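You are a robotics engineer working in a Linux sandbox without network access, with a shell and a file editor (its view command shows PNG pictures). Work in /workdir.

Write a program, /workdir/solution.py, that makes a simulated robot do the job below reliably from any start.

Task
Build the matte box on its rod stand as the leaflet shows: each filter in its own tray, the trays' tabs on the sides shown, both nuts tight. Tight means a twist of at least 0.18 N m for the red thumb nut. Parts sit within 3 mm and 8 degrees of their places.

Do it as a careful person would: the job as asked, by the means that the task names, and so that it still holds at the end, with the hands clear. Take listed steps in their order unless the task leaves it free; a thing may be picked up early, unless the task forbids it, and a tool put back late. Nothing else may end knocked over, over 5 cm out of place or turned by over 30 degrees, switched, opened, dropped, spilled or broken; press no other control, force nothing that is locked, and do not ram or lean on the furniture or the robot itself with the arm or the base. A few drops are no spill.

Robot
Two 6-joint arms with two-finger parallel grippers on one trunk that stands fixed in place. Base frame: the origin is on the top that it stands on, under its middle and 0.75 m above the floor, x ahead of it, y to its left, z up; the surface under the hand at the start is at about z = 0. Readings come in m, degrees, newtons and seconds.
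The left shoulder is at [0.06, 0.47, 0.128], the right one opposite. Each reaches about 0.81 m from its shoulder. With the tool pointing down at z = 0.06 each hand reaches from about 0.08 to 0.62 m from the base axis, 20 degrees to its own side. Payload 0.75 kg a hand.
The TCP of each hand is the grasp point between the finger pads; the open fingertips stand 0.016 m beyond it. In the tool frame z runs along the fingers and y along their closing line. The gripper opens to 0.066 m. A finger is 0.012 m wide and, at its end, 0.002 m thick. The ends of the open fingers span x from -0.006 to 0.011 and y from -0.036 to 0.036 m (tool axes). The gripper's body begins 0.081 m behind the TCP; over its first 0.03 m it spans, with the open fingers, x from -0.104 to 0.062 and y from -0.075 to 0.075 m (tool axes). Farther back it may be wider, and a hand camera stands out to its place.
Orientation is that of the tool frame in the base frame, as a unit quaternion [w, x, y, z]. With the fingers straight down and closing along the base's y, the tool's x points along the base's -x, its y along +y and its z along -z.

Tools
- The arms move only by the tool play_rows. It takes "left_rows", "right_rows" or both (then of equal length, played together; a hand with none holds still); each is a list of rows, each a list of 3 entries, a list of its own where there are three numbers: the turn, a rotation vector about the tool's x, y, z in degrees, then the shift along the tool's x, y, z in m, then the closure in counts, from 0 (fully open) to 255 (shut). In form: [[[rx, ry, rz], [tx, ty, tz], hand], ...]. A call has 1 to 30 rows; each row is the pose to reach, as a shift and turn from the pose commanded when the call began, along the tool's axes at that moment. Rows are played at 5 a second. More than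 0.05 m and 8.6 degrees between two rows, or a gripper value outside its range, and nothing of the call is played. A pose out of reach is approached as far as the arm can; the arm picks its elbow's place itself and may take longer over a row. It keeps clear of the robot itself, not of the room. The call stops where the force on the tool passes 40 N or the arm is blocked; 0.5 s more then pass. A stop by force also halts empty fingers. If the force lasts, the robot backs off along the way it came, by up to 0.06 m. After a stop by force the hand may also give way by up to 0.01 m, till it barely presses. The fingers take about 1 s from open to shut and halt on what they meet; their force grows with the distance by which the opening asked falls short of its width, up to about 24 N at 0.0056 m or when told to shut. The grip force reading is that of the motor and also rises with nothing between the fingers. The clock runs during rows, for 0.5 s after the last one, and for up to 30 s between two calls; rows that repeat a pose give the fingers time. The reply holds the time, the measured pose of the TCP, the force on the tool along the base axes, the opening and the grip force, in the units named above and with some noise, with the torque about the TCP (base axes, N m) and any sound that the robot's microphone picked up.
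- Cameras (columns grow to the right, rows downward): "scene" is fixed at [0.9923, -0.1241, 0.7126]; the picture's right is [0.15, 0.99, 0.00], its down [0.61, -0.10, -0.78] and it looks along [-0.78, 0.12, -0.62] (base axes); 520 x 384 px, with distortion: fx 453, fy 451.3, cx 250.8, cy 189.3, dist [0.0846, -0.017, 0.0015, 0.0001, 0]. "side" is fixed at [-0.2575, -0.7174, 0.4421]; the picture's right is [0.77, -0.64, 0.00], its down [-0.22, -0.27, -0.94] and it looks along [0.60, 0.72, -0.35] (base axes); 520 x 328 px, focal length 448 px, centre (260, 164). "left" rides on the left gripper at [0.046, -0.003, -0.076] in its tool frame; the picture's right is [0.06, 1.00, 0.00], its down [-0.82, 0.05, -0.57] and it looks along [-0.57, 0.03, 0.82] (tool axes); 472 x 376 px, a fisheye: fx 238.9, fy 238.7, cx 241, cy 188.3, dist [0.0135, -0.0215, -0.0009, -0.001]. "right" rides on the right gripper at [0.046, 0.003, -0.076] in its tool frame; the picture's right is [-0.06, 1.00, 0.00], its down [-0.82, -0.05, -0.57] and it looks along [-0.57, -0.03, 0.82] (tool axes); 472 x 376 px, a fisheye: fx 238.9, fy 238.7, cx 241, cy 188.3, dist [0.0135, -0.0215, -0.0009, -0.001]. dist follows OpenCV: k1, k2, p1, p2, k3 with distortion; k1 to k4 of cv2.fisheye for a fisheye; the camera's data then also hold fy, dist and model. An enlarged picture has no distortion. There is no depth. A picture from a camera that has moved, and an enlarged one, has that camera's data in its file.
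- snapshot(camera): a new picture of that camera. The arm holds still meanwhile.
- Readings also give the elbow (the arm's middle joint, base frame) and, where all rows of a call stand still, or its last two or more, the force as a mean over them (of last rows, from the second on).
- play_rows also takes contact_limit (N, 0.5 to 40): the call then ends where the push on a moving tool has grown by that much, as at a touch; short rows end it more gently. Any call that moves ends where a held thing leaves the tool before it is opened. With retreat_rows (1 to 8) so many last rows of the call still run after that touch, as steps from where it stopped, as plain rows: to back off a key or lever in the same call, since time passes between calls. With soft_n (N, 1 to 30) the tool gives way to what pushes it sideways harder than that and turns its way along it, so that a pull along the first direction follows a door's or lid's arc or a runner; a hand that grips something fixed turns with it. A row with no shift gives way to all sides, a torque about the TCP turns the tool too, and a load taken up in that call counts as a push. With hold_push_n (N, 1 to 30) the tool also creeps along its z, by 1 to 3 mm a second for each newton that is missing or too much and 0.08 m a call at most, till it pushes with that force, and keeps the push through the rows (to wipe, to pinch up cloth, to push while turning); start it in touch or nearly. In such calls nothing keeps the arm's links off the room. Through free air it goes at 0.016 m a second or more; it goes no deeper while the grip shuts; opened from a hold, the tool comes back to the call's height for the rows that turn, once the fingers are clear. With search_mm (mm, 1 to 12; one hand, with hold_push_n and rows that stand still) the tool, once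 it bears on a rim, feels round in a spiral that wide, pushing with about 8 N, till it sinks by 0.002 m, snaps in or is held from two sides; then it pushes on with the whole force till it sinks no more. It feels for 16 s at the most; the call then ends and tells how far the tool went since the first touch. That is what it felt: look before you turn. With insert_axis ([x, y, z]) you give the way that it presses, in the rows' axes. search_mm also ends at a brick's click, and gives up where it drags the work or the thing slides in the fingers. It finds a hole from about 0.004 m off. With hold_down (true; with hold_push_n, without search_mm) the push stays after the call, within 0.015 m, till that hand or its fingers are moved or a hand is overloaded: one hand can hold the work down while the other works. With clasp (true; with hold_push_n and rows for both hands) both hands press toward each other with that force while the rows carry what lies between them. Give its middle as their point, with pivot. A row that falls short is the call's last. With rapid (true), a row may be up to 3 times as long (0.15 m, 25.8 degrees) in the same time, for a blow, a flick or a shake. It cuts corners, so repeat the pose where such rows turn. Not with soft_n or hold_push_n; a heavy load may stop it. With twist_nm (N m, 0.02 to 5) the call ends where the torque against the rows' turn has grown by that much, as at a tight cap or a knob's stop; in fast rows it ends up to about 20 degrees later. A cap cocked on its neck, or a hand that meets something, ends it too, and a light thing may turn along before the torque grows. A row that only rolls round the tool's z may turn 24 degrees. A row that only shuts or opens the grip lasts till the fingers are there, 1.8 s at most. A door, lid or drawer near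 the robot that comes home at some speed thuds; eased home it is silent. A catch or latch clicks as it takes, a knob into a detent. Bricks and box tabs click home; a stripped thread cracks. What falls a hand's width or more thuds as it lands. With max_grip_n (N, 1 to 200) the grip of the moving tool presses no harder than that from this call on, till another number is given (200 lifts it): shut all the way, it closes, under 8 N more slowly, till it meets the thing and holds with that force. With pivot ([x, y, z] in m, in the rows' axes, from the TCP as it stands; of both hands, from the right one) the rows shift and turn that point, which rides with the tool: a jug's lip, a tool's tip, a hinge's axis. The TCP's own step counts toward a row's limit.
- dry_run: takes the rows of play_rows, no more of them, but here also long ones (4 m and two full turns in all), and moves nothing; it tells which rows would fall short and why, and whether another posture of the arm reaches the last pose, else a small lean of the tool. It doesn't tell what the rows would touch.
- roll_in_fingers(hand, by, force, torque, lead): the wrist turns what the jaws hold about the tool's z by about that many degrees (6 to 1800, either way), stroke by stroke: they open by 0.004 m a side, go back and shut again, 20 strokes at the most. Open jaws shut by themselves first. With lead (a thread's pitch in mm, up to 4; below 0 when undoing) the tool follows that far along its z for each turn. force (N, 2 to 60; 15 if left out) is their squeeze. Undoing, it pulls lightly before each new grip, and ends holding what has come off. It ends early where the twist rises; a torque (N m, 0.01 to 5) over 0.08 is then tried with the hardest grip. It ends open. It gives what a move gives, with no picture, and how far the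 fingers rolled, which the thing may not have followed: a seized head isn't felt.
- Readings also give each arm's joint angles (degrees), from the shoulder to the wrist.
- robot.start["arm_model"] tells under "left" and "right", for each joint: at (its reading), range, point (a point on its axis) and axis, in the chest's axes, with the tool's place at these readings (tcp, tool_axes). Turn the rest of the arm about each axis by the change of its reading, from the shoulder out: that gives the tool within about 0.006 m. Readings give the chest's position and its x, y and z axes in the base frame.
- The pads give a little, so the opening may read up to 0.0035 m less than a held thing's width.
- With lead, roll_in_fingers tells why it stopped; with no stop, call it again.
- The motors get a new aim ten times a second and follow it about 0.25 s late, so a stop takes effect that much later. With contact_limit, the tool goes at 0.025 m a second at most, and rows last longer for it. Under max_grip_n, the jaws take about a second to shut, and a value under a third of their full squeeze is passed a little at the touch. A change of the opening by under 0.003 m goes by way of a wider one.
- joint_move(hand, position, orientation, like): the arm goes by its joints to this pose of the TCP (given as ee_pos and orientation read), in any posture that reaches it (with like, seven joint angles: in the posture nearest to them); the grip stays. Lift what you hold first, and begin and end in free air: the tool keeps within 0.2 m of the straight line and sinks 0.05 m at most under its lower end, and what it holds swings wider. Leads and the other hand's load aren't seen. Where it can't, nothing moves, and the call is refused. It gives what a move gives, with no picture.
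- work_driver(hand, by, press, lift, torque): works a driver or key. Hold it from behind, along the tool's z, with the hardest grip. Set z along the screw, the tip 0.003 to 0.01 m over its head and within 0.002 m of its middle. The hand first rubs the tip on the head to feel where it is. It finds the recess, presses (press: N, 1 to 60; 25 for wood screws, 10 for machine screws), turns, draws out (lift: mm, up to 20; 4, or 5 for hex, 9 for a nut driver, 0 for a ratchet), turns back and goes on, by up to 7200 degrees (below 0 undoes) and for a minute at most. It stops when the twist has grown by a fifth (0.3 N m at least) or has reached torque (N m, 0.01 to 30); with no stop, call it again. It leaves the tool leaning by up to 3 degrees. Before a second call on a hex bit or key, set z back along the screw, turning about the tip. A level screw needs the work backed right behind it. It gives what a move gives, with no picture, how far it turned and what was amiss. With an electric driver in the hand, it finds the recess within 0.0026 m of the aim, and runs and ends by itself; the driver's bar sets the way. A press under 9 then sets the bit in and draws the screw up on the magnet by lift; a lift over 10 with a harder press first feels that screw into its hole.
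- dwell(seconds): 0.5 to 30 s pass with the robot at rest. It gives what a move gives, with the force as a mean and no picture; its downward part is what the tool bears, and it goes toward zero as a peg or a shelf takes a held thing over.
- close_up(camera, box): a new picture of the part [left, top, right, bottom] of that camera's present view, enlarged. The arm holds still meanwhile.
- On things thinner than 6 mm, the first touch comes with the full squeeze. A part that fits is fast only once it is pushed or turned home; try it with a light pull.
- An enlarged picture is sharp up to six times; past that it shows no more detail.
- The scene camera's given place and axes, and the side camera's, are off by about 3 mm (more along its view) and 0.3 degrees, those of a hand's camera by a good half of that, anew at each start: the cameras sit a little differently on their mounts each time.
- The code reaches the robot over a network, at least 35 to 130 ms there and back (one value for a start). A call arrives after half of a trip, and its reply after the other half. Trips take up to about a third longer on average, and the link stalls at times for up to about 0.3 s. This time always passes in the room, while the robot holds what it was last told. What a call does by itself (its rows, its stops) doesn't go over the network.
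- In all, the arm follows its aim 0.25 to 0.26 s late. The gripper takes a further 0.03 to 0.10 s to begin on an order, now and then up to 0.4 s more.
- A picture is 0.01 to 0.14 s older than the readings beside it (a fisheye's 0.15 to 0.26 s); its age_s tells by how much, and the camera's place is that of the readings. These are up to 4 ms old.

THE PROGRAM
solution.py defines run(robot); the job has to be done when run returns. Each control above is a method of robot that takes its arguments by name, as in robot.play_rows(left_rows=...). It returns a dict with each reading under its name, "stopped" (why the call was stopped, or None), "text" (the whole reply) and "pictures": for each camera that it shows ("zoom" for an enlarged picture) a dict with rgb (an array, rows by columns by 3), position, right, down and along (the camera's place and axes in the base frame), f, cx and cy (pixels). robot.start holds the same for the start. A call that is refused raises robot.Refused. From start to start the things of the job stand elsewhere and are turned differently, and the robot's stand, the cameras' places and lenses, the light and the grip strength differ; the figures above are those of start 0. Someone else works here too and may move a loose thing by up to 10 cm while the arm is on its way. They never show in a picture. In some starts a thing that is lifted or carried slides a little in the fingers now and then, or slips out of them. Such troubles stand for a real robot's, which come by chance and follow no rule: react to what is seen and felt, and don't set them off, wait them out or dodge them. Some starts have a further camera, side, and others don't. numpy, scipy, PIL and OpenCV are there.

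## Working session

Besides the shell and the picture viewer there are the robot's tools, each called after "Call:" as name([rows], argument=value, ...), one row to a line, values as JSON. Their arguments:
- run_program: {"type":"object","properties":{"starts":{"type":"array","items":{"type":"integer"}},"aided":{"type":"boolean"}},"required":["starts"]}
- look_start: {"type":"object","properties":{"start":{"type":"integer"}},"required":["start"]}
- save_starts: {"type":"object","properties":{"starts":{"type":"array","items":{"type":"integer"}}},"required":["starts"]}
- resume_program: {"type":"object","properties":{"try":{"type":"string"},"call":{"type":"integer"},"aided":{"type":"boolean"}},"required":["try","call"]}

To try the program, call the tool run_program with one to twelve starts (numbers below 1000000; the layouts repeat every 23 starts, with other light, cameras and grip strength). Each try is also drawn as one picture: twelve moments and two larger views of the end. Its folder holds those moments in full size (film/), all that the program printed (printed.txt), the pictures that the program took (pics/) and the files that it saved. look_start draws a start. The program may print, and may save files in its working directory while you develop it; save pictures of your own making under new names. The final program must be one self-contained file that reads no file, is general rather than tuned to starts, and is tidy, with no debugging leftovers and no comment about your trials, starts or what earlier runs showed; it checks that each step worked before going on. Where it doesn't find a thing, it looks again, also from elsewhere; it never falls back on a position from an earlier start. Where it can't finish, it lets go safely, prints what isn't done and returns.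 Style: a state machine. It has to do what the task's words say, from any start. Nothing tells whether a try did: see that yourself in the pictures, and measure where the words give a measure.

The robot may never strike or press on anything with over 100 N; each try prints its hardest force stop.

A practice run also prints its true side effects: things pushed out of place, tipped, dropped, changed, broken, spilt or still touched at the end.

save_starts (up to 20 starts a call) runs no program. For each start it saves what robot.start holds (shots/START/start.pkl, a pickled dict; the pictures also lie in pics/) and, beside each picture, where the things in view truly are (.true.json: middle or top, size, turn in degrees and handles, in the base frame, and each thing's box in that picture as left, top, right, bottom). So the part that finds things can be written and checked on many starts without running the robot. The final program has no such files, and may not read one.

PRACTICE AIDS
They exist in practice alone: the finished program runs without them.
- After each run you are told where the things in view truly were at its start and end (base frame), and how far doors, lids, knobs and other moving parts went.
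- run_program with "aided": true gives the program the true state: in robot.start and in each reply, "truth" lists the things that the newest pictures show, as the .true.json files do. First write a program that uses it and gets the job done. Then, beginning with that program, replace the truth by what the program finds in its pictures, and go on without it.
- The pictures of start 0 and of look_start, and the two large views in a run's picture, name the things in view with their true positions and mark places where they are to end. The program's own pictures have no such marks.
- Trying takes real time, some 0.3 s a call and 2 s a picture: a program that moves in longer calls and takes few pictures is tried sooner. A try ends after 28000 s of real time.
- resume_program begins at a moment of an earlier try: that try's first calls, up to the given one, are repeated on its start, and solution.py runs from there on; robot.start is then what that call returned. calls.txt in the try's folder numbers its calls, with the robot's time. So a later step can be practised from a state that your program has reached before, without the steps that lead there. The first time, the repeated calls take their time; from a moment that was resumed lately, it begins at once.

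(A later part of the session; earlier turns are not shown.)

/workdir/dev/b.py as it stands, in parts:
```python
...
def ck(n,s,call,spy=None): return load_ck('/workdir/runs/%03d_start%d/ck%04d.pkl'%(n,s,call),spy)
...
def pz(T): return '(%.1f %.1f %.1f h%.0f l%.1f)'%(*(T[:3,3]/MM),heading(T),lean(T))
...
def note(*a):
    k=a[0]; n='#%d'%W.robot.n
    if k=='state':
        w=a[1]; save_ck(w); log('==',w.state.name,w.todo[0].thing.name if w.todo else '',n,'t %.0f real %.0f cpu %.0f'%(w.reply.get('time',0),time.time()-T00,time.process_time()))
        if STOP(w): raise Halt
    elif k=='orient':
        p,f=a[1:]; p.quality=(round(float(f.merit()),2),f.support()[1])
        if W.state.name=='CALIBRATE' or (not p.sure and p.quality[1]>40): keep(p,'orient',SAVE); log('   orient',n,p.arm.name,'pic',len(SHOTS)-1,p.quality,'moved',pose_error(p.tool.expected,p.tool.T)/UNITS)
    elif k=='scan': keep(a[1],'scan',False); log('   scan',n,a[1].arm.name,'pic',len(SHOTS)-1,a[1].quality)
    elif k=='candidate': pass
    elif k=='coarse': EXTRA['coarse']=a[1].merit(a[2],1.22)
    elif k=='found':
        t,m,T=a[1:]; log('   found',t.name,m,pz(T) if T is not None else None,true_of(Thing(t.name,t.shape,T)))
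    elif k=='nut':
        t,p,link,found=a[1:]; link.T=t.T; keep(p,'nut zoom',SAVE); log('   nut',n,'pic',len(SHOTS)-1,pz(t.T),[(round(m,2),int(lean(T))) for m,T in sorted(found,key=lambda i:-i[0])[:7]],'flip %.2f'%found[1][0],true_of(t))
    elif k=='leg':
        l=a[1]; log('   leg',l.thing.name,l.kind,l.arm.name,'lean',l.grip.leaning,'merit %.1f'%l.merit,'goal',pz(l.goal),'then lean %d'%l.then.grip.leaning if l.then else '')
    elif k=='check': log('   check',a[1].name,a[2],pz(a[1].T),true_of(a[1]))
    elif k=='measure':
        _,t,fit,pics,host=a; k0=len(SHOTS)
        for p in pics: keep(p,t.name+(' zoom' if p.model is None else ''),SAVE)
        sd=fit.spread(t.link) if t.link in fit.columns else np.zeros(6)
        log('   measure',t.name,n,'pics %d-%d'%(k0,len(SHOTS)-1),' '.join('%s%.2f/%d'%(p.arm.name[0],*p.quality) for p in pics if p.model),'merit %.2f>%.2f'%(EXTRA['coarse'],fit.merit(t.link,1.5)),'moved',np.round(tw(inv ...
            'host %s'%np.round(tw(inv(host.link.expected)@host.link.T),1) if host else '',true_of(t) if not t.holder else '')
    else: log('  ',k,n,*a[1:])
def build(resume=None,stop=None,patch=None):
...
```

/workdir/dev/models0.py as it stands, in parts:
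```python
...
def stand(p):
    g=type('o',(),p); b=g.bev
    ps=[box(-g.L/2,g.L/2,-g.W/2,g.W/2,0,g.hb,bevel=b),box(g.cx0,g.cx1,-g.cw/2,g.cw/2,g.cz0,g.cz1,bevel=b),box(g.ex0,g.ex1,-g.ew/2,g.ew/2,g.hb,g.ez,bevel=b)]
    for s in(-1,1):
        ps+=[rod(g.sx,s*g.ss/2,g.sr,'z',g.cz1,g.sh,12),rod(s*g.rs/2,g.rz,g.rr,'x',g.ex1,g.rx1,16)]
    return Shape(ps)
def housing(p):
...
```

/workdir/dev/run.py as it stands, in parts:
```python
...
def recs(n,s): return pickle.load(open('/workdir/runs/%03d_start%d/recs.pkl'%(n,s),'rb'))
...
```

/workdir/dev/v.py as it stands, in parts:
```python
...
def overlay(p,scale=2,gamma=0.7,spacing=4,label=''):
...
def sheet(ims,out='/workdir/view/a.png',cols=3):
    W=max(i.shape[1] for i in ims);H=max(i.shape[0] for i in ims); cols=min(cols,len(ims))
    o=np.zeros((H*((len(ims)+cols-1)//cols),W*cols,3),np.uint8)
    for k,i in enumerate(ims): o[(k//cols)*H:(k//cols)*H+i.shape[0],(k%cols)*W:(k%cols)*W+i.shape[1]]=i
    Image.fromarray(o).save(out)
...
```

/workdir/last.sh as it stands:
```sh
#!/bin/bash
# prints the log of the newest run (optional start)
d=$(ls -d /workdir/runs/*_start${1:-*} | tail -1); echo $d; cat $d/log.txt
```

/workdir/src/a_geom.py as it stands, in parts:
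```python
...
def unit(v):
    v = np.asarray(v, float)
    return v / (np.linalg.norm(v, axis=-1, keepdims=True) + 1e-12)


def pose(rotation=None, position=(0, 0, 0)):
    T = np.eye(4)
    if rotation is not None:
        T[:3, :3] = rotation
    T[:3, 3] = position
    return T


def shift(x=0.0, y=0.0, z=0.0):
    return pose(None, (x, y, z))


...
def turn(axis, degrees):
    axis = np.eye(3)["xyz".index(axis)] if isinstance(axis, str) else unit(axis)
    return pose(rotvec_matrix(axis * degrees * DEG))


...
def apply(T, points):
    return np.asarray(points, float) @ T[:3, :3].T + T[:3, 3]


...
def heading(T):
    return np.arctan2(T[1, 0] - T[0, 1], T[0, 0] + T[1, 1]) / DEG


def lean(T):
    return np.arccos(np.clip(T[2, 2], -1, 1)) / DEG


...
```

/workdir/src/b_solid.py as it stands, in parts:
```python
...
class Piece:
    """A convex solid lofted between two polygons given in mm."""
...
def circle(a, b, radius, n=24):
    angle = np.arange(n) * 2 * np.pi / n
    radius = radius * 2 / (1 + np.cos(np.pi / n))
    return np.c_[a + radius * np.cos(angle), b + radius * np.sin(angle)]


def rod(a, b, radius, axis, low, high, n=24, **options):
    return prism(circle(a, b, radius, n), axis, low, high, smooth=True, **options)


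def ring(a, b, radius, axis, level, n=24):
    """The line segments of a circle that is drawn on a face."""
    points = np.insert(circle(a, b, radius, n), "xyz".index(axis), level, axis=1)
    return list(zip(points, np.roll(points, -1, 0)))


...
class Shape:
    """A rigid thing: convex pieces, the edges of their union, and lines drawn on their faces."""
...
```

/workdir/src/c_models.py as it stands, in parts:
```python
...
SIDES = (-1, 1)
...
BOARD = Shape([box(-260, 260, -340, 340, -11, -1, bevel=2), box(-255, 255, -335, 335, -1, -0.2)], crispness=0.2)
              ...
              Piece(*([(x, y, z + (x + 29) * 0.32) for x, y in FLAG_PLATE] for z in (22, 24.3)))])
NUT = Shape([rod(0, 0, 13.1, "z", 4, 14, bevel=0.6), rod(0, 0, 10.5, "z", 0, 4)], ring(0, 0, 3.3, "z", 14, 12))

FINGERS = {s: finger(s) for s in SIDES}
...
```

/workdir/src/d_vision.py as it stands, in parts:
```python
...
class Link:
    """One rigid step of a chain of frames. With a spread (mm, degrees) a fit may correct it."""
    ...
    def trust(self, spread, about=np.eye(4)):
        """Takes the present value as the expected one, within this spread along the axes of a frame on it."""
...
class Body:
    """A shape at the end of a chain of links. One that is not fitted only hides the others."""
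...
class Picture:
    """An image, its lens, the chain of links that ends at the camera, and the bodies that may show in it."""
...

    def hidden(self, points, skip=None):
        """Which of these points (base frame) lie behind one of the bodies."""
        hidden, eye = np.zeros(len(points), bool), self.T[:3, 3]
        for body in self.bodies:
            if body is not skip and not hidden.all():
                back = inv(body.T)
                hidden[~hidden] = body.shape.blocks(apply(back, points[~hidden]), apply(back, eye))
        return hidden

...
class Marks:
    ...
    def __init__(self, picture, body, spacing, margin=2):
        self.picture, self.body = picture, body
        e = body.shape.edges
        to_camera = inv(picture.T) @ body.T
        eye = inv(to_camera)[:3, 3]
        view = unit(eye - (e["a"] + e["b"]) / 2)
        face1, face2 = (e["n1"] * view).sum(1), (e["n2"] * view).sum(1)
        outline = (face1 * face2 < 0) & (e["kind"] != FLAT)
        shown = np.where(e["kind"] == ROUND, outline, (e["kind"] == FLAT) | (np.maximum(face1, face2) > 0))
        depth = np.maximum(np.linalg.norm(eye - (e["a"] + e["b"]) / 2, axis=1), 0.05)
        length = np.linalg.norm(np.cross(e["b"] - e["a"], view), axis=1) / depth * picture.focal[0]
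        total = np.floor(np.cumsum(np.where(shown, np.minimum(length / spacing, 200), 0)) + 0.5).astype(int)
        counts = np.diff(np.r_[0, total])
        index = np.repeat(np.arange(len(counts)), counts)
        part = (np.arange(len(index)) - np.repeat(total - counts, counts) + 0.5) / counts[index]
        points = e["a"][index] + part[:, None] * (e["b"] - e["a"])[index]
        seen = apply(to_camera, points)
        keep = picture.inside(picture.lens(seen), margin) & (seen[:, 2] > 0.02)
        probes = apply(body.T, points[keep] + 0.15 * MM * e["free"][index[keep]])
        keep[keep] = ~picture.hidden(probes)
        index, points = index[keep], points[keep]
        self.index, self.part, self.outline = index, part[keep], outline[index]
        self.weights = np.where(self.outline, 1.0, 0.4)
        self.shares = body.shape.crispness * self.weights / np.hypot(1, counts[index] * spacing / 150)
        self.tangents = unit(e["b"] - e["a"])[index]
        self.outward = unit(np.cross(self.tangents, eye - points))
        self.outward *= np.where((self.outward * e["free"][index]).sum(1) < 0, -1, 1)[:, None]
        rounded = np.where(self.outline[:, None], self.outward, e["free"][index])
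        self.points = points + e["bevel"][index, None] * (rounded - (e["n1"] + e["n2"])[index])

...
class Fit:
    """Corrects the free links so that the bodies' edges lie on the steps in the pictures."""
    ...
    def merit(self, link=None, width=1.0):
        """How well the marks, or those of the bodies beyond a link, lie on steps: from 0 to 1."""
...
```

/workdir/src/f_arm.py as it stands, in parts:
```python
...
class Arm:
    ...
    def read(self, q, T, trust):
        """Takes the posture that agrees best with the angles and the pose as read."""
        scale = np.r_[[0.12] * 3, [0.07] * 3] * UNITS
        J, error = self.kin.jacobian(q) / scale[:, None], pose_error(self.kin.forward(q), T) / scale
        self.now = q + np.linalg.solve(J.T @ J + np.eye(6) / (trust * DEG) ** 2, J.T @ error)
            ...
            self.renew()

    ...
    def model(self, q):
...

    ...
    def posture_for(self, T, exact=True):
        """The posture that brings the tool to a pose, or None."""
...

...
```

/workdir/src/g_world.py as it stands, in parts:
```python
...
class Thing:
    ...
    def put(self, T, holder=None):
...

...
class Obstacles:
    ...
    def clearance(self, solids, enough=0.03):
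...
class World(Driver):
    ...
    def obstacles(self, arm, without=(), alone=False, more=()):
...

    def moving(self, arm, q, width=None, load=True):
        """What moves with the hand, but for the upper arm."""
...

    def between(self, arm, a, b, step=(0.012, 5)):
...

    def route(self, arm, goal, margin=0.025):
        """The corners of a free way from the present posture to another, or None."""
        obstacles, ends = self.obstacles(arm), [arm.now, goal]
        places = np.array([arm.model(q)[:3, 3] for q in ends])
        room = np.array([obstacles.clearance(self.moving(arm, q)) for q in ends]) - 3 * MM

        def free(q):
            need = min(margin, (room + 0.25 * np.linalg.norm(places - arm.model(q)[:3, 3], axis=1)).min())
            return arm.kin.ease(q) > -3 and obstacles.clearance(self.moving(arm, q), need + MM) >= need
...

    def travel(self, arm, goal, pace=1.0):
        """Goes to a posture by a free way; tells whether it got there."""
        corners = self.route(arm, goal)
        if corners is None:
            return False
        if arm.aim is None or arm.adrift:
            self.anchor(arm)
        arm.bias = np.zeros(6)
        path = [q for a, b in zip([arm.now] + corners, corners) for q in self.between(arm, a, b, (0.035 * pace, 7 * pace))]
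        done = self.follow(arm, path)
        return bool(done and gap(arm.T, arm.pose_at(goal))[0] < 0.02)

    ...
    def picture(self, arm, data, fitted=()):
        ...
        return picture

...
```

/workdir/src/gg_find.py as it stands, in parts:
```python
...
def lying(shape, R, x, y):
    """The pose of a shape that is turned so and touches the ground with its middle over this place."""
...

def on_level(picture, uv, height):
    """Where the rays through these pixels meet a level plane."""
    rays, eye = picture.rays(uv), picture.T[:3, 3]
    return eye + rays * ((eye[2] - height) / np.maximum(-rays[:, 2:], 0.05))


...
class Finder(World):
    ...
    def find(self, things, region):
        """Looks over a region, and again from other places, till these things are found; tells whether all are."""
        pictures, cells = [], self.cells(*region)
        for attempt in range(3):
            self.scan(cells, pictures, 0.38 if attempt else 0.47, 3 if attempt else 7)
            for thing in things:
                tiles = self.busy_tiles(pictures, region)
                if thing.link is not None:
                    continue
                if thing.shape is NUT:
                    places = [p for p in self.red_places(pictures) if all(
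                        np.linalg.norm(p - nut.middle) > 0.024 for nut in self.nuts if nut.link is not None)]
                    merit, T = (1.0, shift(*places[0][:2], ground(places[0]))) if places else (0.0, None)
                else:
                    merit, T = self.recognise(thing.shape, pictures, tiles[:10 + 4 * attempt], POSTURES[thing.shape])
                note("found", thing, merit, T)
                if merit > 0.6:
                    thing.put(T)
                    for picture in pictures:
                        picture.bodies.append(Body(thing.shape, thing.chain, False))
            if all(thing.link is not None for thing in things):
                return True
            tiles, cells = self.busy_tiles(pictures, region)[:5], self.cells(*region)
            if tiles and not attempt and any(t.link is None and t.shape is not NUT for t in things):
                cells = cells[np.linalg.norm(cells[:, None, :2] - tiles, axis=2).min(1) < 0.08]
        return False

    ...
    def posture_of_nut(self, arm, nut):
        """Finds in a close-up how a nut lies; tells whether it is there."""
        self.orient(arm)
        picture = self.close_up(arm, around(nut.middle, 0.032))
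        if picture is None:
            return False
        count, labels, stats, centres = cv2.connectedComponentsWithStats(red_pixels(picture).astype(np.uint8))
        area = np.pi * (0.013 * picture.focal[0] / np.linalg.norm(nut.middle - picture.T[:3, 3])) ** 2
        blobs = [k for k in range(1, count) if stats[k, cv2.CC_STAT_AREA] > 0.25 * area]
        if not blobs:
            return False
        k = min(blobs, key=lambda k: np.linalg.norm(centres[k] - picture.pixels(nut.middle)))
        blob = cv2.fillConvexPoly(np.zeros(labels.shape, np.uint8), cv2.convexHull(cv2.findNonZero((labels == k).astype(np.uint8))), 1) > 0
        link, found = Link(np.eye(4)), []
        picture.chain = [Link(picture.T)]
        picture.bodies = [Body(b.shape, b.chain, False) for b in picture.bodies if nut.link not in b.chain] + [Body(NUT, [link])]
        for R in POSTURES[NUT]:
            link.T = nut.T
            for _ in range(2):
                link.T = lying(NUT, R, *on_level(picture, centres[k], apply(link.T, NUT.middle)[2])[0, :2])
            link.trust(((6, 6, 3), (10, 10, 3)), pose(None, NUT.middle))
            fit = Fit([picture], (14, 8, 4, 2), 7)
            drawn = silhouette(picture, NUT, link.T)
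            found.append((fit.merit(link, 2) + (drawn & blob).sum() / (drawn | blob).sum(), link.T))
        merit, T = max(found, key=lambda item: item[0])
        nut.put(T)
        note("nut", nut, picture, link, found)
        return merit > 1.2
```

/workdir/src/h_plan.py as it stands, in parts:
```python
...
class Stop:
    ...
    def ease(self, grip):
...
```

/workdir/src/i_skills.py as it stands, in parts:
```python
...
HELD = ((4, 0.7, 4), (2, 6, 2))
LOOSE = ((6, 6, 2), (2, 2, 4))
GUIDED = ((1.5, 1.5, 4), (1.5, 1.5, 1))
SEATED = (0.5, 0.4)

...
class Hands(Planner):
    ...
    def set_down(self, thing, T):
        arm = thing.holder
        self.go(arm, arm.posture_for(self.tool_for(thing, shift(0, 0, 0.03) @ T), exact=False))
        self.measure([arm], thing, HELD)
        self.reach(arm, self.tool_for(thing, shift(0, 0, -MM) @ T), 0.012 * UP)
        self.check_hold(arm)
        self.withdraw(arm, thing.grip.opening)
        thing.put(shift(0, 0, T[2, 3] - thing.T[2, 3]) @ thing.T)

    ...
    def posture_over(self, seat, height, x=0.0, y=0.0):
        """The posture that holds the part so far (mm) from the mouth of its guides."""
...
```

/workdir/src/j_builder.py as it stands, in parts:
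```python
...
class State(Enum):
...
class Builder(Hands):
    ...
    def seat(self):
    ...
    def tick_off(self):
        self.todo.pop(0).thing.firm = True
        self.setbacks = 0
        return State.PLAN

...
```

Call:
run_program(starts=[0], aided=true)

```text
start 0: the program ran to its end; ended at 49 s after 24 calls; force stops 0; side effects: none; picture: runs/022_start0/film.png
truly, at the start (base frame, m): filter housing middle [0.484, 0.279, 0.064], turned -92.0 degrees; blue filter tray middle [0.256, 0.08, 0.076], turned -90.0 degrees; yellow filter tray middle [0.234, 0.138, 0.076], turned 90.0 degrees; grey square filter middle [0.245, 0.242, 0.061], turned -90.0 degrees; orange square filter middle [0.245, 0.192, 0.061], turned -90.0 degrees; lens hood middle [0.156, -0.339, 0.072], turned -105.0 degrees; top flag middle [0.415, -0.342, 0.035], turned -90.0 degrees; red thumb nut middle [0.385, -0.092, 0.018], turned -67.0 degrees; red thumb nut middle [0.169, -0.033, 0.018], turned 107.0 degrees; rod stand middle [0.295, -0.075, 0.042], turned -90.0 degrees; matte box kit board middle [0.405, -0.07, 0.024], turned -90.0 degrees; matte box leaflet middle [0.566, -0.07, 0.144], turned -90.0 degrees
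truly, at the end (base frame, m): filter housing middle [0.484, 0.279, 0.064], turned -92.0 degrees; blue filter tray middle [0.256, 0.08, 0.076], turned -90.0 degrees; yellow filter tray middle [0.234, 0.138, 0.076], turned 90.0 degrees; grey square filter middle [0.245, 0.242, 0.061], turned -90.0 degrees; orange square filter middle [0.245, 0.192, 0.061], turned -90.0 degrees; lens hood middle [0.156, -0.339, 0.072], turned -105.0 degrees; top flag middle [0.415, -0.342, 0.035], turned -90.0 degrees; red thumb nut middle [0.385, -0.092, 0.018], turned -67.0 degrees; red thumb nut middle [0.169, -0.033, 0.018], turned 107.0 degrees; rod stand middle [0.295, -0.075, 0.042], turned -90.0 degrees; matte box kit board middle [0.405, -0.07, 0.024], turned -90.0 degrees; matte box leaflet middle [0.566, -0.07, 0.144], turned -90.0 degrees
nise(thing.shape, pictures, tiles[:10 + 4 * attempt], POSTURES[thing.shape])
               ~~~~~~~~~~~~~~^^^^^^^^^^^^^^^^^^^^^^^^^^^^^^^^^^^^^^^^^^^^^^^^^^^^^^^^^^^^^^^^^^^^^^^^
  File "/workdir/src/gg_find.py", line 136, in recognise
    fit = best_fit(near, link, starts, (7, 4, 2.5, 1.5), 6, enough=0.74)
  File "/workdir/src/d_vision.py", line 285, in best_fit
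    judged = None if link in pictures[0].chain else link
                             ~~~~~~~~^^^
IndexError: list index out of range
```

```bash
cd /workdir; ./last.sh | cut -c1-220 | head -30; python3 - <<'E'
def sub(f,a,b,n=1):
    s=open(f).read(); assert a in s,(f,a); open(f,'w').write(s.replace(a,b) if n==0 else s.replace(a,b,n))
sub('/workdir/src/d_vision.py',"None if link in pictures[0].chain else link","None if any(link in p.chain for p in pictures) else link")
E
ls runs/022_start0; cat runs/022_start0/calls.txt | head -30 | cut -c1-150
```

```text
/workdir/runs/022_start0
== CALIBRATE housing #0 t 0 real 0 cpu 1
   orient #5 left pic 0 (0.66, 442) moved [-1.88 -2.16  1.11 -2.02  0.34  0.08]
   orient #9 left pic 1 (0.69, 509) moved [-1.27 -2.49 -2.15  0.   -0.61 -0.08]
   orient #12 right pic 2 (0.67, 423) moved [17.29 -3.8  -0.04 -1.56  1.14 -2.46]
   orient #14 right pic 3 (0.69, 490) moved [-1.09  1.29  0.02 -0.25 -0.45  0.05]
== SURVEY housing #14 t 34 real 53 cpu 11
   scan #16 right pic 4 (0.62, 206)
   scan #18 left pic 5 (0.68, 240)
   scan #20 right pic 6 (0.59, 265)
   scan #22 left pic 7 (0.73, 517)
   scan #24 right pic 8 (0.58, 158)
   found housing 0.71 (81.5 347.9 -2.0 h-93 l0.8) TRUE-BELIEF [-2.7  1.8  2. ] yaw -92.0 tilt 0
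   found hood 0.84 (-250.5 -270.4 1.0 h-105 l1.0) TRUE-BELIEF [ 0.5  1.1 -1. ] yaw -105.0 tilt 0
Traceback (most recent call last):
  File "<string>", line 71, in run
  File "/workdir/src/j_builder.py", line 34, in run
    self.state = getattr(self, "on_" + self.state.name.lower())()
                 ~~~~~~~~~~~~~~~~~~~~~~~~~~~~~~~~~~~~~~~~~~~~~~^^
  File "/workdir/src/j_builder.py", line 71, in on_survey
    require(not missing or self.find(missing, BENCH), "not all parts were found")
                           ~~~~~~~~~^^^^^^^^^^^^^^^^
  File "/workdir/src/gg_find.py", line 174, in find
    merit, T = self.recognise(thing.shape, pictures, tiles[:10 + 4 * attempt], POSTURES[thing.shape])
               ~~~~~~~~~~~~~~^^^^^^^^^^^^^^^^^^^^^^^^^^^^^^^^^^^^^^^^^^^^^^^^^^^^^^^^^^^^^^^^^^^^^^^^
  File "/workdir/src/gg_find.py", line 136, in recognise
    fit = best_fit(near, link, starts, (7, 4, 2.5, 1.5), 6, enough=0.74)
  File "/workdir/src/d_vision.py", line 285, in best_fit
    judged = None if link in pictures[0].chain else link
                             ~~~~~~~~^^^
calls.txt
ck0000.pkl
ck0014.pkl
film
film.png
log.txt
ov000.png
ov001.png
ov002.png
ov003.png
pics
printed.txt
recs.pkl
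solution.py
1 0.3 s snapshot
2 0.4 s snapshot
3 6.5 s joint_move
4 9.4 s play_rows
5 9.5 s snapshot
6 12.0 s joint_move
7 16.4 s play_rows
8 18.7 s play_rows
9 18.8 s snapshot
10 24.3 s play_rows
11 29.1 s play_rows
12 29.1 s snapshot
13 33.9 s play_rows
14 33.9 s snapshot
15 38.2 s play_rows
16 38.3 s snapshot
17 41.3 s play_rows
18 41.3 s snapshot
19 43.4 s play_rows
20 43.4 s snapshot
21 45.9 s play_rows
22 45.9 s snapshot
23 48.5 s play_rows
24 48.5 s snapshot
```

```bash
cd /workdir; cat > solution.py <<'E'
exec(open('/workdir/dev/b.py').read())
run=build(resume=(22,0,14),stop=lambda w:len(w.todo)<8 or w.setbacks>1)
E
```

```text
(no output)
```

Call:
resume_program(try="022_start0", call=14, aided=true)

```text
start 0: the program ran to its end; ended at 248 s after 99 calls; force stops 0; side effects: matte nut1 is still touched; picture: runs/023_start0/film.png
truly, at the start (base frame, m): filter housing middle [0.484, 0.279, 0.064], turned -92.0 degrees; blue filter tray middle [0.256, 0.08, 0.076], turned -90.0 degrees; yellow filter tray middle [0.234, 0.138, 0.076], turned 90.0 degrees; grey square filter middle [0.245, 0.242, 0.061], turned -90.0 degrees; orange square filter middle [0.245, 0.192, 0.061], turned -90.0 degrees; lens hood middle [0.156, -0.339, 0.072], turned -105.0 degrees; top flag middle [0.415, -0.342, 0.035], turned -90.0 degrees; red thumb nut middle [0.385, -0.092, 0.018], turned -67.0 degrees; red thumb nut middle [0.169, -0.033, 0.018], turned 107.0 degrees; rod stand middle [0.295, -0.075, 0.042], turned -90.0 degrees; matte box kit board middle [0.405, -0.07, 0.024], turned -90.0 degrees; matte box leaflet middle [0.566, -0.07, 0.144], turned -90.0 degrees
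truly, at the end (base frame, m): filter housing middle [0.296, -0.058, 0.104], turned -90.0 degrees; blue filter tray middle [0.256, 0.08, 0.076], turned -90.0 degrees; yellow filter tray middle [0.234, 0.138, 0.076], turned 90.0 degrees; grey square filter middle [0.245, 0.242, 0.061], turned -90.0 degrees; orange square filter middle [0.245, 0.192, 0.061], turned -90.0 degrees; lens hood middle [0.156, -0.339, 0.072], turned -105.0 degrees; top flag middle [0.415, -0.342, 0.035], turned -90.0 degrees; red thumb nut middle [0.207, 0.008, 0.049], turned 82.0 degrees; red thumb nut middle [0.169, -0.033, 0.018], turned 107.0 degrees; rod stand middle [0.295, -0.075, 0.042], turned -90.0 degrees; matte box kit board middle [0.405, -0.07, 0.024], turned -90.0 degrees; matte box leaflet middle [0.566, -0.07, 0.144], turned -90.0 degrees
```

```bash
cd /workdir; ./last.sh | cut -c1-220
```

```text
/workdir/runs/023_start0
== SURVEY housing #14 t 34 real 37 cpu 1
   scan #16 right pic 0 (0.63, 206)
   scan #18 left pic 1 (0.68, 234)
   scan #20 right pic 2 (0.56, 266)
   scan #22 left pic 3 (0.72, 516)
   scan #24 right pic 4 (0.61, 159)
   found housing 0.73 (81.5 347.7 -2.4 h-93 l0.9) TRUE-BELIEF [-3.2  1.8  2.4] yaw -92.0 tilt 0
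   found hood 0.84 (-250.3 -270.5 1.1 h-105 l0.8) TRUE-BELIEF [ 0.5  1.1 -1.1] yaw -105.0 tilt 0
   found flag 0.85 (9.8 -271.6 -2.4 h-89 l0.5) TRUE-BELIEF [ 0.1 -0.6  2.4] yaw -90.0 tilt 0
   found first nut 1.0 (-21.6 -21.9 0.0 h0 l0.0) TRUE-BELIEF [ 1.6 -0.1 -0. ] yaw -67.0 tilt 0
   found second nut 1.0 (-239.3 38.3 0.0 h0 l0.0) TRUE-BELIEF [ 3.3 -1.3 -0. ] yaw 107.0 tilt 0
== PLAN housing #24 t 48 real 67 cpu 13
   nut #27 pic 5 (-21.5 -17.2 -3.8 h44 l2.3) [(np.float64(1.83), 2), (np.float64(1.82), 2), (np.float64(1.82), 1), (np.float64(1.82), 1), (np.float64(1.82), 2), (np.float64(1.59), 4), (np.float64(1.54), 4)] flip 1.34 TRU
   nut #30 pic 6 (-235.5 39.5 -1.6 h0 l1.4) [(np.float64(1.87), 1), (np.float64(1.86), 1), (np.float64(1.86), 1), (np.float64(1.86), 1), (np.float64(1.86), 1), (np.float64(1.79), 2), (np.float64(1.71), 2)] flip 1.44 TRUE
   leg first nut rest right lean 0 merit 10.6 goal (-198.0 80.0 0.0 h-165 l0.0) 
== TAKE housing #30 t 68 real 97 cpu 26
   measure first nut #33 pics 7-8 r0.57/180 merit 0.83>0.79 moved [-2.4 -5.6 -2.2 -0.8 -0.8  1.8] sd 0.52 1.00  TRUE-BELIEF [-0.6  1.   6.2] yaw -67.0 tilt 0
   reach #37 [ 1.96  0.61 -0.54  0.03 -0.15  0.1 ] [ 0.12 -0.48 -1.11 -0.27  0.2  -0.34]
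   gripped #38 24.9 23.9 [-0.07 -0.98 -1.05 -0.46  0.22 -0.33]
== REST housing #39 t 96 real 121 cpu 28
   measure first nut #43 pics 9-10 r0.68/341 merit 0.83>0.79 moved [-0.3  2.3  3.   2.   1.6 -0.1] sd 0.06 0.55  
   reach #45 [ 3.08  0.1   1.03  0.   -0.08  0.1 ] [ 0.02  0.86 -1.8  -0.14  0.11 -0.06]
== PLAN housing #47 t 112 real 143 cpu 30
   leg housing rest left lean 36 merit 12.1 goal (-110.0 -29.0 40.0 h-180 l0.0) 
== TAKE housing #47 t 112 real 145 cpu 32
   measure housing #50 pics 11-12 l0.55/28 merit 0.76>0.77 moved [-1.6 -2.1  0.2  0.5  0.1  0.1] sd 1.89 0.54  TRUE-BELIEF [-0.7  0.2  2.2] yaw -92.0 tilt 0
   reach #54 [ 0.98 -0.67 -0.47 -0.2  -0.24  0.19] [-1.07  0.02 -1.2   0.45  0.3  -0.31]
   gripped #55 4.2 23.7 [ 0.44 -0.3  -0.17  0.32 -0.18 -0.37]
== REST housing #56 t 130 real 161 cpu 33
   measure housing #60 pics 13-14 l0.68/63 merit 0.77>0.79 moved [ 0.4  0.8 -6.6  0.2 -0.2  0.6] sd 0.17 0.09  
   reach #62 [ 0.47 -3.16  1.72 -0.47 -0.08 -0.16] [0.34 0.17 0.49 0.22 0.15 0.18]
== PLAN housing #64 t 150 real 182 cpu 35
   leg housing fit right lean 0 merit 15.0 goal (-110.0 13.0 40.0 h-90 l0.0) 
== TAKE housing #64 t 150 real 183 cpu 36
   measure housing #69 pics 15-16 r0.70/120 merit 0.88>0.88 moved [-2.4 -3.  -0.3 -0.1 -0.8 -0.4] sd 0.44 0.23  TRUE-BELIEF [-0.  -1.4  0.3] yaw 179.0 tilt 0
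   reach #73 [ 1.74 -0.78  0.03 -0.3   0.04 -0.12] [-1.4   0.15 -0.04  0.17  0.21  0.05]
   gripped #74 4.2 24.3 [-1.39  0.07 -0.13  0.15  0.22  0.04]
== FIT housing #75 t 174 real 205 cpu 38
   measure housing #82 pics 17-20 r0.74/270 l0.69/351 merit 0.81>0.83 moved [-0.5  0.4  0.3 -0.   0.3 -0.2] sd 0.24 0.10  
   hover #83 [-0.29 -1.59 -2.71 -0.35 -1.59 -2.75]
   hover #84 [-0.74  0.7   1.1  -0.68  0.7   1.19]
   measure housing #90 pics 21-26 r0.72/268 l0.70/353 merit 0.83>0.83 moved [-1.2  0.3 -0.4  0.1  0.7 -0. ] sd 0.14 0.07  
   hover #91 [ 0.25 -0.84 -1.68  0.21 -0.84 -1.96]
   hover #92 [-0.35 -0.25 -0.06 -0.52 -0.25 -0.04]
   hover #93 [-0.22 -0.42 -0.97 -0.31 -0.42 -0.8 ]
   pressed #94 [ 1.49 -0.15 -5.6   1.83 -0.15 -5.97]
   measure housing #96 pics 27-28 r0.74/286 l0.71/339 merit 0.78>0.83 moved [-0.   0.1 -0.1  0.   0.  -0. ] sd 0.28 0.17  
   lowered #97 -2.0 [-0.18  1.4   2.56  0.01  1.4   2.68] [3.7, 5.0, 7.4]
== CHECK housing #100 t 217 real 271 cpu 48
   measure housing #102 pics 29-30 r0.74/294 merit 0.88>0.89 moved [ 0.5  0.3  1.2 -0.5 -0.4 -0.2] sd 0.33 0.17  TRUE-BELIEF [ 0.2 -0.9 -1.2] yaw -90.0 tilt 0
   check housing [0.37 0.4  1.26 0.54 0.4  0.73] (-109.7 12.5 41.2 h-90 l0.7) TRUE-BELIEF [ 0.2 -0.9 -1.2] yaw -90.0 tilt 0
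== PLAN first nut #102 t 217 real 276 cpu 49
   leg first nut fit right lean 0 merit 13.4 goal (-82.0 45.0 53.0 h-0 l0.0) 
== TAKE first nut #102 t 217 real 280 cpu 53
   measure first nut #107 pics 31-32 r0.71/461 merit 0.71>0.88 moved [-1.1  0.2  0.4 -1.2 -0.2  0.8] sd 0.33 0.78  TRUE-BELIEF [-0.1 -0.2 -0.4] yaw 82.0 tilt 0
   reach #111 [ 0.8   0.13 -1.11 -0.06  0.25 -0.1 ] [ 1.39 -0.21 -0.8  -0.03 -0.19 -0.15]
   gripped #112 24.9 23.9 [ 1.52  0.15 -0.89  0.03 -0.31 -0.17]
== FIT first nut #113 t 248 real 306 cpu 56
   SETBACK #113 FIT the right arm found no way
== RECOVER first nut #113 t 248 real 307 cpu 56
== FIT first nut #113 t 248 real 307 cpu 56
   SETBACK #113 FIT the right arm found no way
== RECOVER first nut #113 t 248 real 307 cpu 57
END real 307 s, robot 248 s, calls 113
```

```bash
cd /workdir; cat > dev/t1.py <<'E'
exec(open('/workdir/dev/b.py').read())
class S: n=0
w=W=ck(23,0,113,S()); seat=w.seat; arm=w.leg.arm
q=w.posture_over(seat,22); print(q/DEG,arm.now/DEG,arm.kin.ease(q),arm.kin.ease(arm.now))
o=w.obstacles(arm)
for qq in (q,arm.now):
    print([round(o.clearance([s])*1000,1) for s in w.moving(arm,qq)])
print(w.left.now/DEG, pz(seat.T), pz(w.leg.goal), tw(seat.thing.link.T))
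r=recs(23,0); sheet([np.array(Image.open('/workdir/runs/023_start0/ov%03d.png'%k)) for k in (5,7,8,9,10,32)],cols=3)
E
python3 dev/t1.py
```

```text
[ 59.553  32.011  64.763   0.495  81.02  145.073] [ 73.071  32.487  74.203   2.022  70.698 -37.751] 19.774233947071128 24.493901994340675
[10.4, 11.2, 30.0, 30.0, 22.5]
[17.7, 29.0, 15.8, 30.0, 24.7]
[ 10.683 -35.015 100.204  -0.309 100.13    0.506] (-82.0 45.0 46.0 h0 l0.0) (-82.0 45.0 53.0 h-0 l0.0) [   4.52    -0.107   22.874 -126.92  -127.275   -0.28 ]
```

View /workdir/view/a.png

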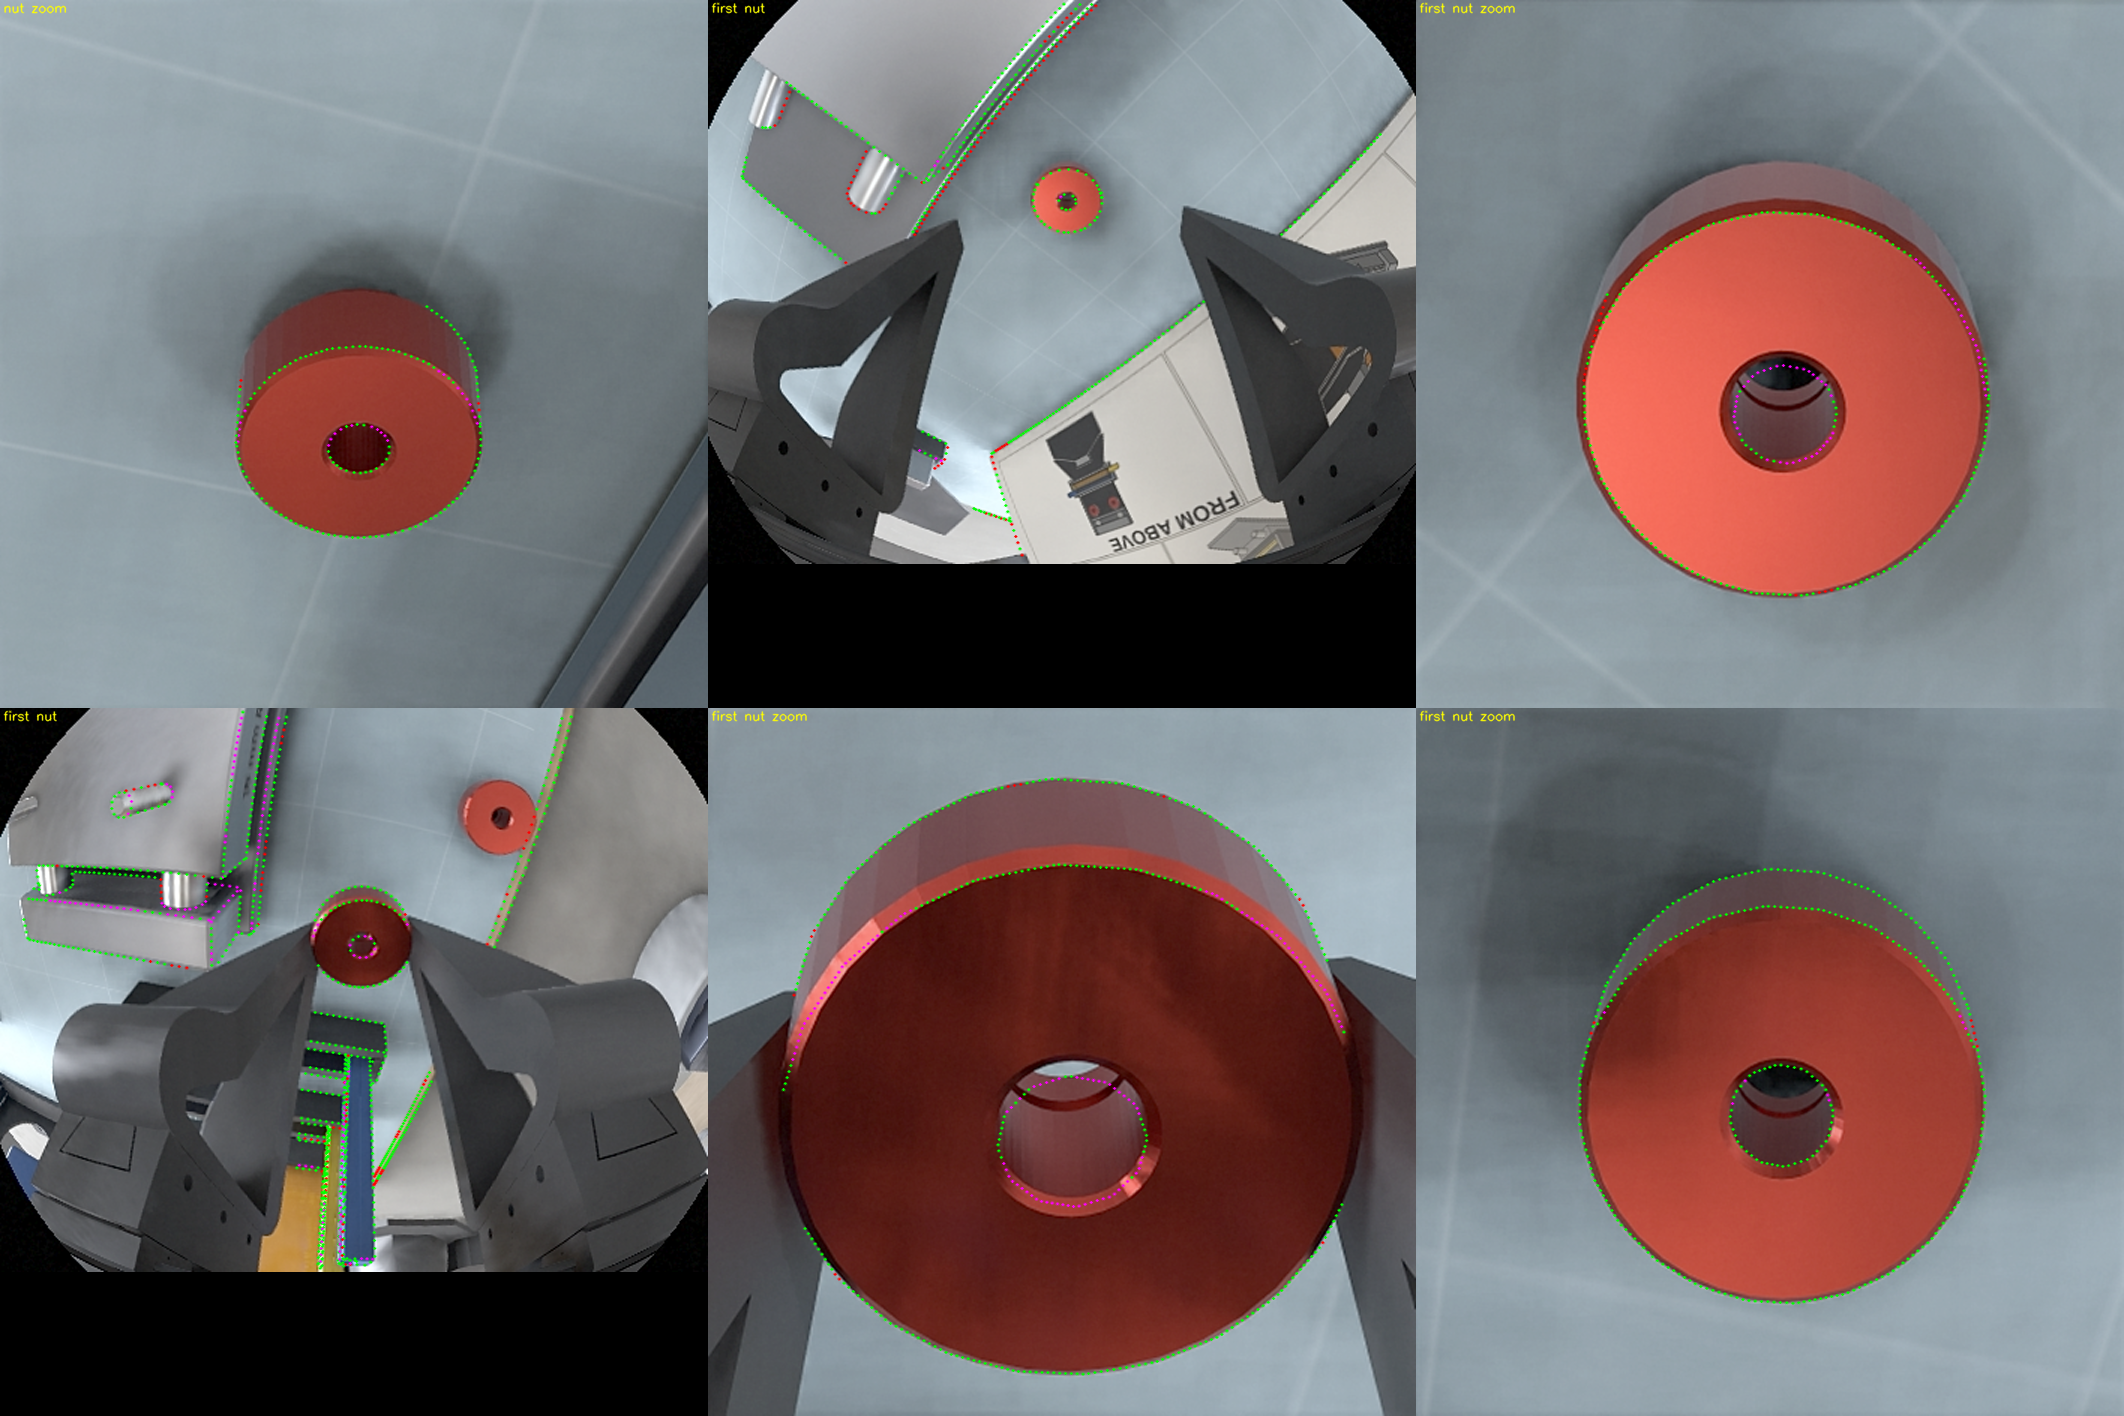

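```bash
cd /workdir; cat > dev/sub.py <<'E'
def sub(f,a,b,n=1):
    f='/workdir/src/'+f if '/' not in f else f
    s=open(f).read(); assert a in s,(f,a); open(f,'w').write(s.replace(a,b) if n==0 else s.replace(a,b,n))
E
python3 - <<'E'
exec(open('/workdir/dev/sub.py').read())
sub('b_solid.py','''def ring(''','''def cone(low, high):
    """A piece round the z axis between two circles, each given as (radius, level)."""
    return Piece(*(np.c_[circle(0, 0, radius), np.full(24, level)] for radius, level in (low, high)), smooth=True)


def ring(''')
sub('c_models.py','''NUT = Shape([rod(0, 0, 13.1, "z", 4, 14, bevel=0.6), rod(0, 0, 10.5, "z", 0, 4)], ring(0, 0, 3.3, "z", 14, 12))''',
'''NUT = Shape([cone((10.5, 0), (10.5, 4)), cone((12.3, 4), (13, 4.65)), cone((13, 4.65), (13, 13.35)), cone((13, 13.35), (12.3, 14))],
            ring(0, 0, 4, "z", 14, 16) + ring(0, 0, 4, "z", 0, 16))''')
sub('d_vision.py','''    def hidden(self, points, skip=None):''','''    def hidden(self, points, skip=None):''')
sub('d_vision.py',"            if body is not skip and not hidden.all():","            if body.shape is not skip and not hidden.all():")
sub('d_vision.py',"keep[keep] = ~picture.hidden(probes)","keep[keep] = ~picture.hidden(probes, None if body.shape is BOARD else BOARD)")
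sub('gg_find.py','''def on_level(''','''def settled(shape, T):
    """The pose put exactly on the ground, and level if it is nearly so."""
    level = lean(T) < (6 if shape is NUT else 2.5)
    return lying(shape, turn("z", heading(T)) if level else pose(T[:3, :3]), *apply(T, shape.middle)[:2])


def on_level(''')
sub('gg_find.py',"                    thing.put(T)\n","                    thing.put(settled(thing.shape, T))\n")
sub('gg_find.py',"        nut.put(T)\n","        nut.put(settled(NUT, T))\n")
sub('gg_find.py',"link.trust(((6, 6, 3), (10, 10, 3)), pose(None, NUT.middle))","link.trust(((5, 5, 1.5), 10), pose(link.T[:3, :3].T, NUT.middle))")
sub('i_skills.py',"LOOSE = ((6, 6, 2), (2, 2, 4))","LOOSE = ((6, 6, 1), (1.5, 1.5, 4))")
sub('i_skills.py',"SEATED = (0.5, 0.4)","SEATED = ((0.5, 0.6, 0.2), (0.15, 0.3, 0.5))")
sub('i_skills.py',"thing.put(shift(0, 0, T[2, 3] - thing.T[2, 3]) @ thing.T)",'thing.put(shift(*thing.T[:2, 3], T[2, 3]) @ turn("z", heading(thing.T)))')
sub('j_builder.py','''        self.todo.pop(0).thing.firm = True
''','''        seat = self.todo.pop(0)
        seat.thing.put(seat.T)
        seat.thing.firm = True
''')
s=open('/workdir/src/g_world.py').read()
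a=s.index("    def route(self"); b=s.index("    def travel(self")
s=s[:a]+'''    def route(self, arm, goal, margin=0.025, widening=0.25):
        """The corners of a free way from the present posture to another, or None. Its margin is less near its ends."""
        obstacles, ends = self.obstacles(arm), [arm.now, goal]
        places = np.array([arm.model(q)[:3, 3] for q in ends])
        room = np.array([obstacles.clearance(self.moving(arm, q)) for q in ends]) - 3 * MM

        def free(q):
            need = min(margin, (room + widening * np.linalg.norm(places - arm.model(q)[:3, 3], axis=1)).min())
            return arm.kin.ease(q) > -3 and obstacles.clearance(self.moving(arm, q), need + MM) >= need

        nodes, known, random = list(ends), {}, np.random.default_rng(1)
        for attempt in range(6):
            while True:
                costs = np.linalg.norm((np.array(nodes)[:, None] - np.array(nodes)) * (1, 1, 1, 0.5, 0.5, 0.2), axis=2) + 0.05
                for (i, j), is_free in known.items():
                    costs[i, j] = costs[j, i] = costs[i, j] if is_free else 0
                before = dijkstra(costs, indices=0, return_predecessors=True)[1]
                if before[1] < 0:
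                    break
                way = [1]
                while way[0]:
                    way.insert(0, before[way[0]])
                for i, j in zip(way, way[1:]):
                    if (i, j) not in known:
                        known[i, j] = known[j, i] = all(free(q) for q in random.permutation(self.between(arm, nodes[i], nodes[j])))
                    if not known[i, j]:
                        break
                else:
                    return [nodes[k] for k in way[1:]]
            poses = [shift(0, 0, 0.04 * (attempt + 1)) @ arm.model(q) for q in ends]
            poses += [arm.model(q) @ shift(0, 0, -0.04 * (attempt + 1)) for q in ends]
            for _ in range(10):
                T = arm.model(ends[0] + (ends[1] - ends[0]) * random.choice([0, 0, 1, 1, random.random()]))
                inward = unit((apply(arm.base, arm.kin.shoulder) - T[:3, 3]) * (1, 1, 0))
                way = UP * random.uniform(0.03, 0.2) + inward * random.uniform(0, 0.1) + random.normal(0, 0.02 * attempt, 3)
                poses.append(shift(*way) @ T)
            nodes += [q for q in (arm.posture_for(T, exact=False) for T in poses) if q is not None and free(q)]
        return self.route(arm, goal, 0.015, 0.03) if widening > 0.1 else None

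'''+s[b:]
open('/workdir/src/g_world.py','w').write(s)
sub('/workdir/dev/b.py',"[(round(m,2),int(lean(T))) for m,T in sorted(found,key=lambda i:-i[0])[:7]]","' '.join('%.2f/%d'%(m,lean(T)) for m,T in sorted(found,key=lambda i:-i[0])[:7])")
E
cat > dev/t1.py <<'E'
exec(open('/workdir/dev/b.py').read())
class S: n=0
w=W=ck(23,0,113,S()); seat=w.seat; arm=w.leg.arm
q=w.posture_over(seat,22); t0=time.time(); print(np.array(w.route(arm,q))/DEG,time.time()-t0)
sh=recs(23,0)['shots']; ims=[]
for k in (5,8,10,32):
    s=sh[k]; l=Link(s['things']['first nut'][1],(4,5)); 
    p=Picture(s['data'],[Link(s['tool']),Link(s['mount'])],[Body(NUT,[l])]+[Body(FINGERS[u],[Link(s['tool']@shift(0,u*s['width']/2,0))],False) for u in SIDES])
    f=Fit([p],(12,8,5,3,1.5,1),7); print(k,f.merit(l,1.5),pz(l.expected),pz(l.T)); ims.append(overlay(p,1))
sheet(ims,cols=4)
E
python3 dev/t1.py
```

```text
[[ 72.616  36.269  28.434   2.087 112.686 -37.33 ]
 [ 59.553  32.011  64.763   0.495  81.02  145.073]] 0.42691540718078613
5 0.7946188120641526 (-21.5 -17.2 -3.8 h44 l2.3) (-20.8 -18.9 -1.7 h46 l0.8)
8 0.9170502710322477 (-19.4 -22.8 -6.2 h46 l1.8) (-20.6 -22.3 -2.3 h46 l1.1)
10 0.8236080360971963 (-197.3 76.2 34.9 h-165 l2.9) (-197.3 76.2 35.7 h-165 l2.3)
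32 0.8824317912196713 (-196.9 79.3 0.4 h-164 l1.3) (-196.8 78.7 1.6 h-164 l0.4)
```

View /workdir/view/a.png

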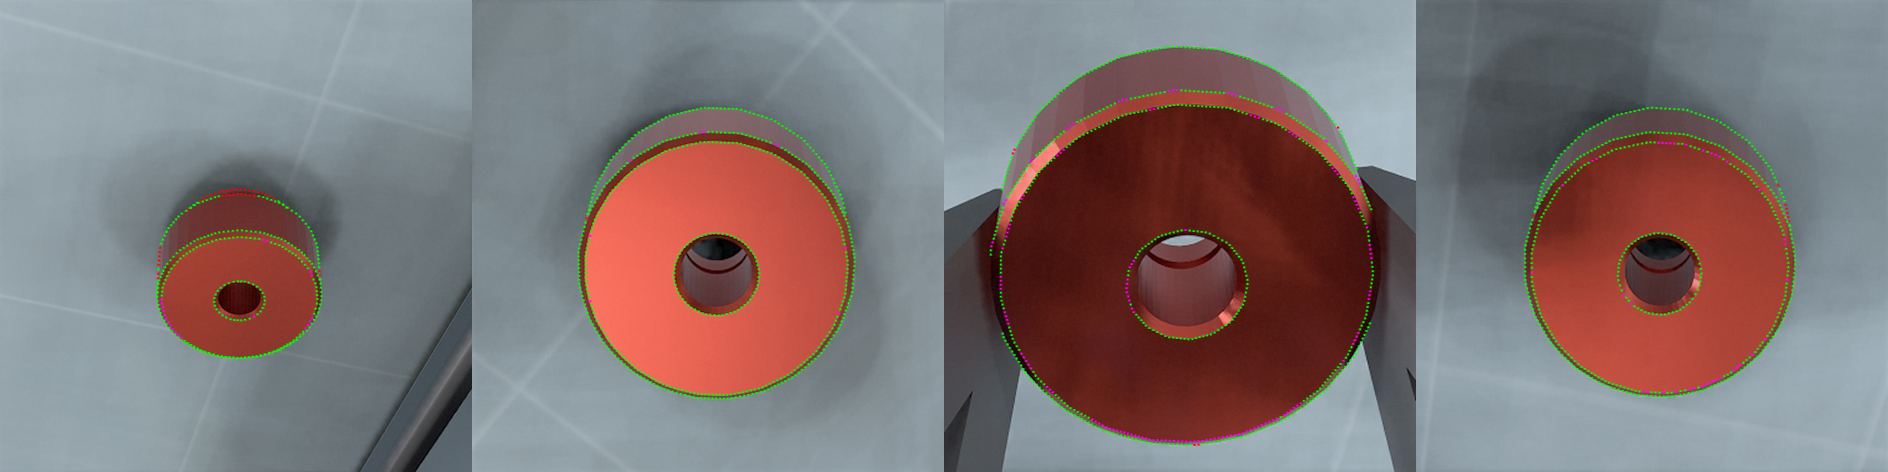

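```bash
cd /workdir; cat > solution.py <<'E'
exec(open('/workdir/dev/b.py').read())
def patch(w): w.setbacks=0; w.state=State.FIT; w.housing.put(w.stand.T@shift(-.018,0,.04))
run=build(resume=(23,0,113),stop=lambda w:len(w.todo)<8 or w.setbacks>1,patch=patch)
E
```

```text
(no output)
```

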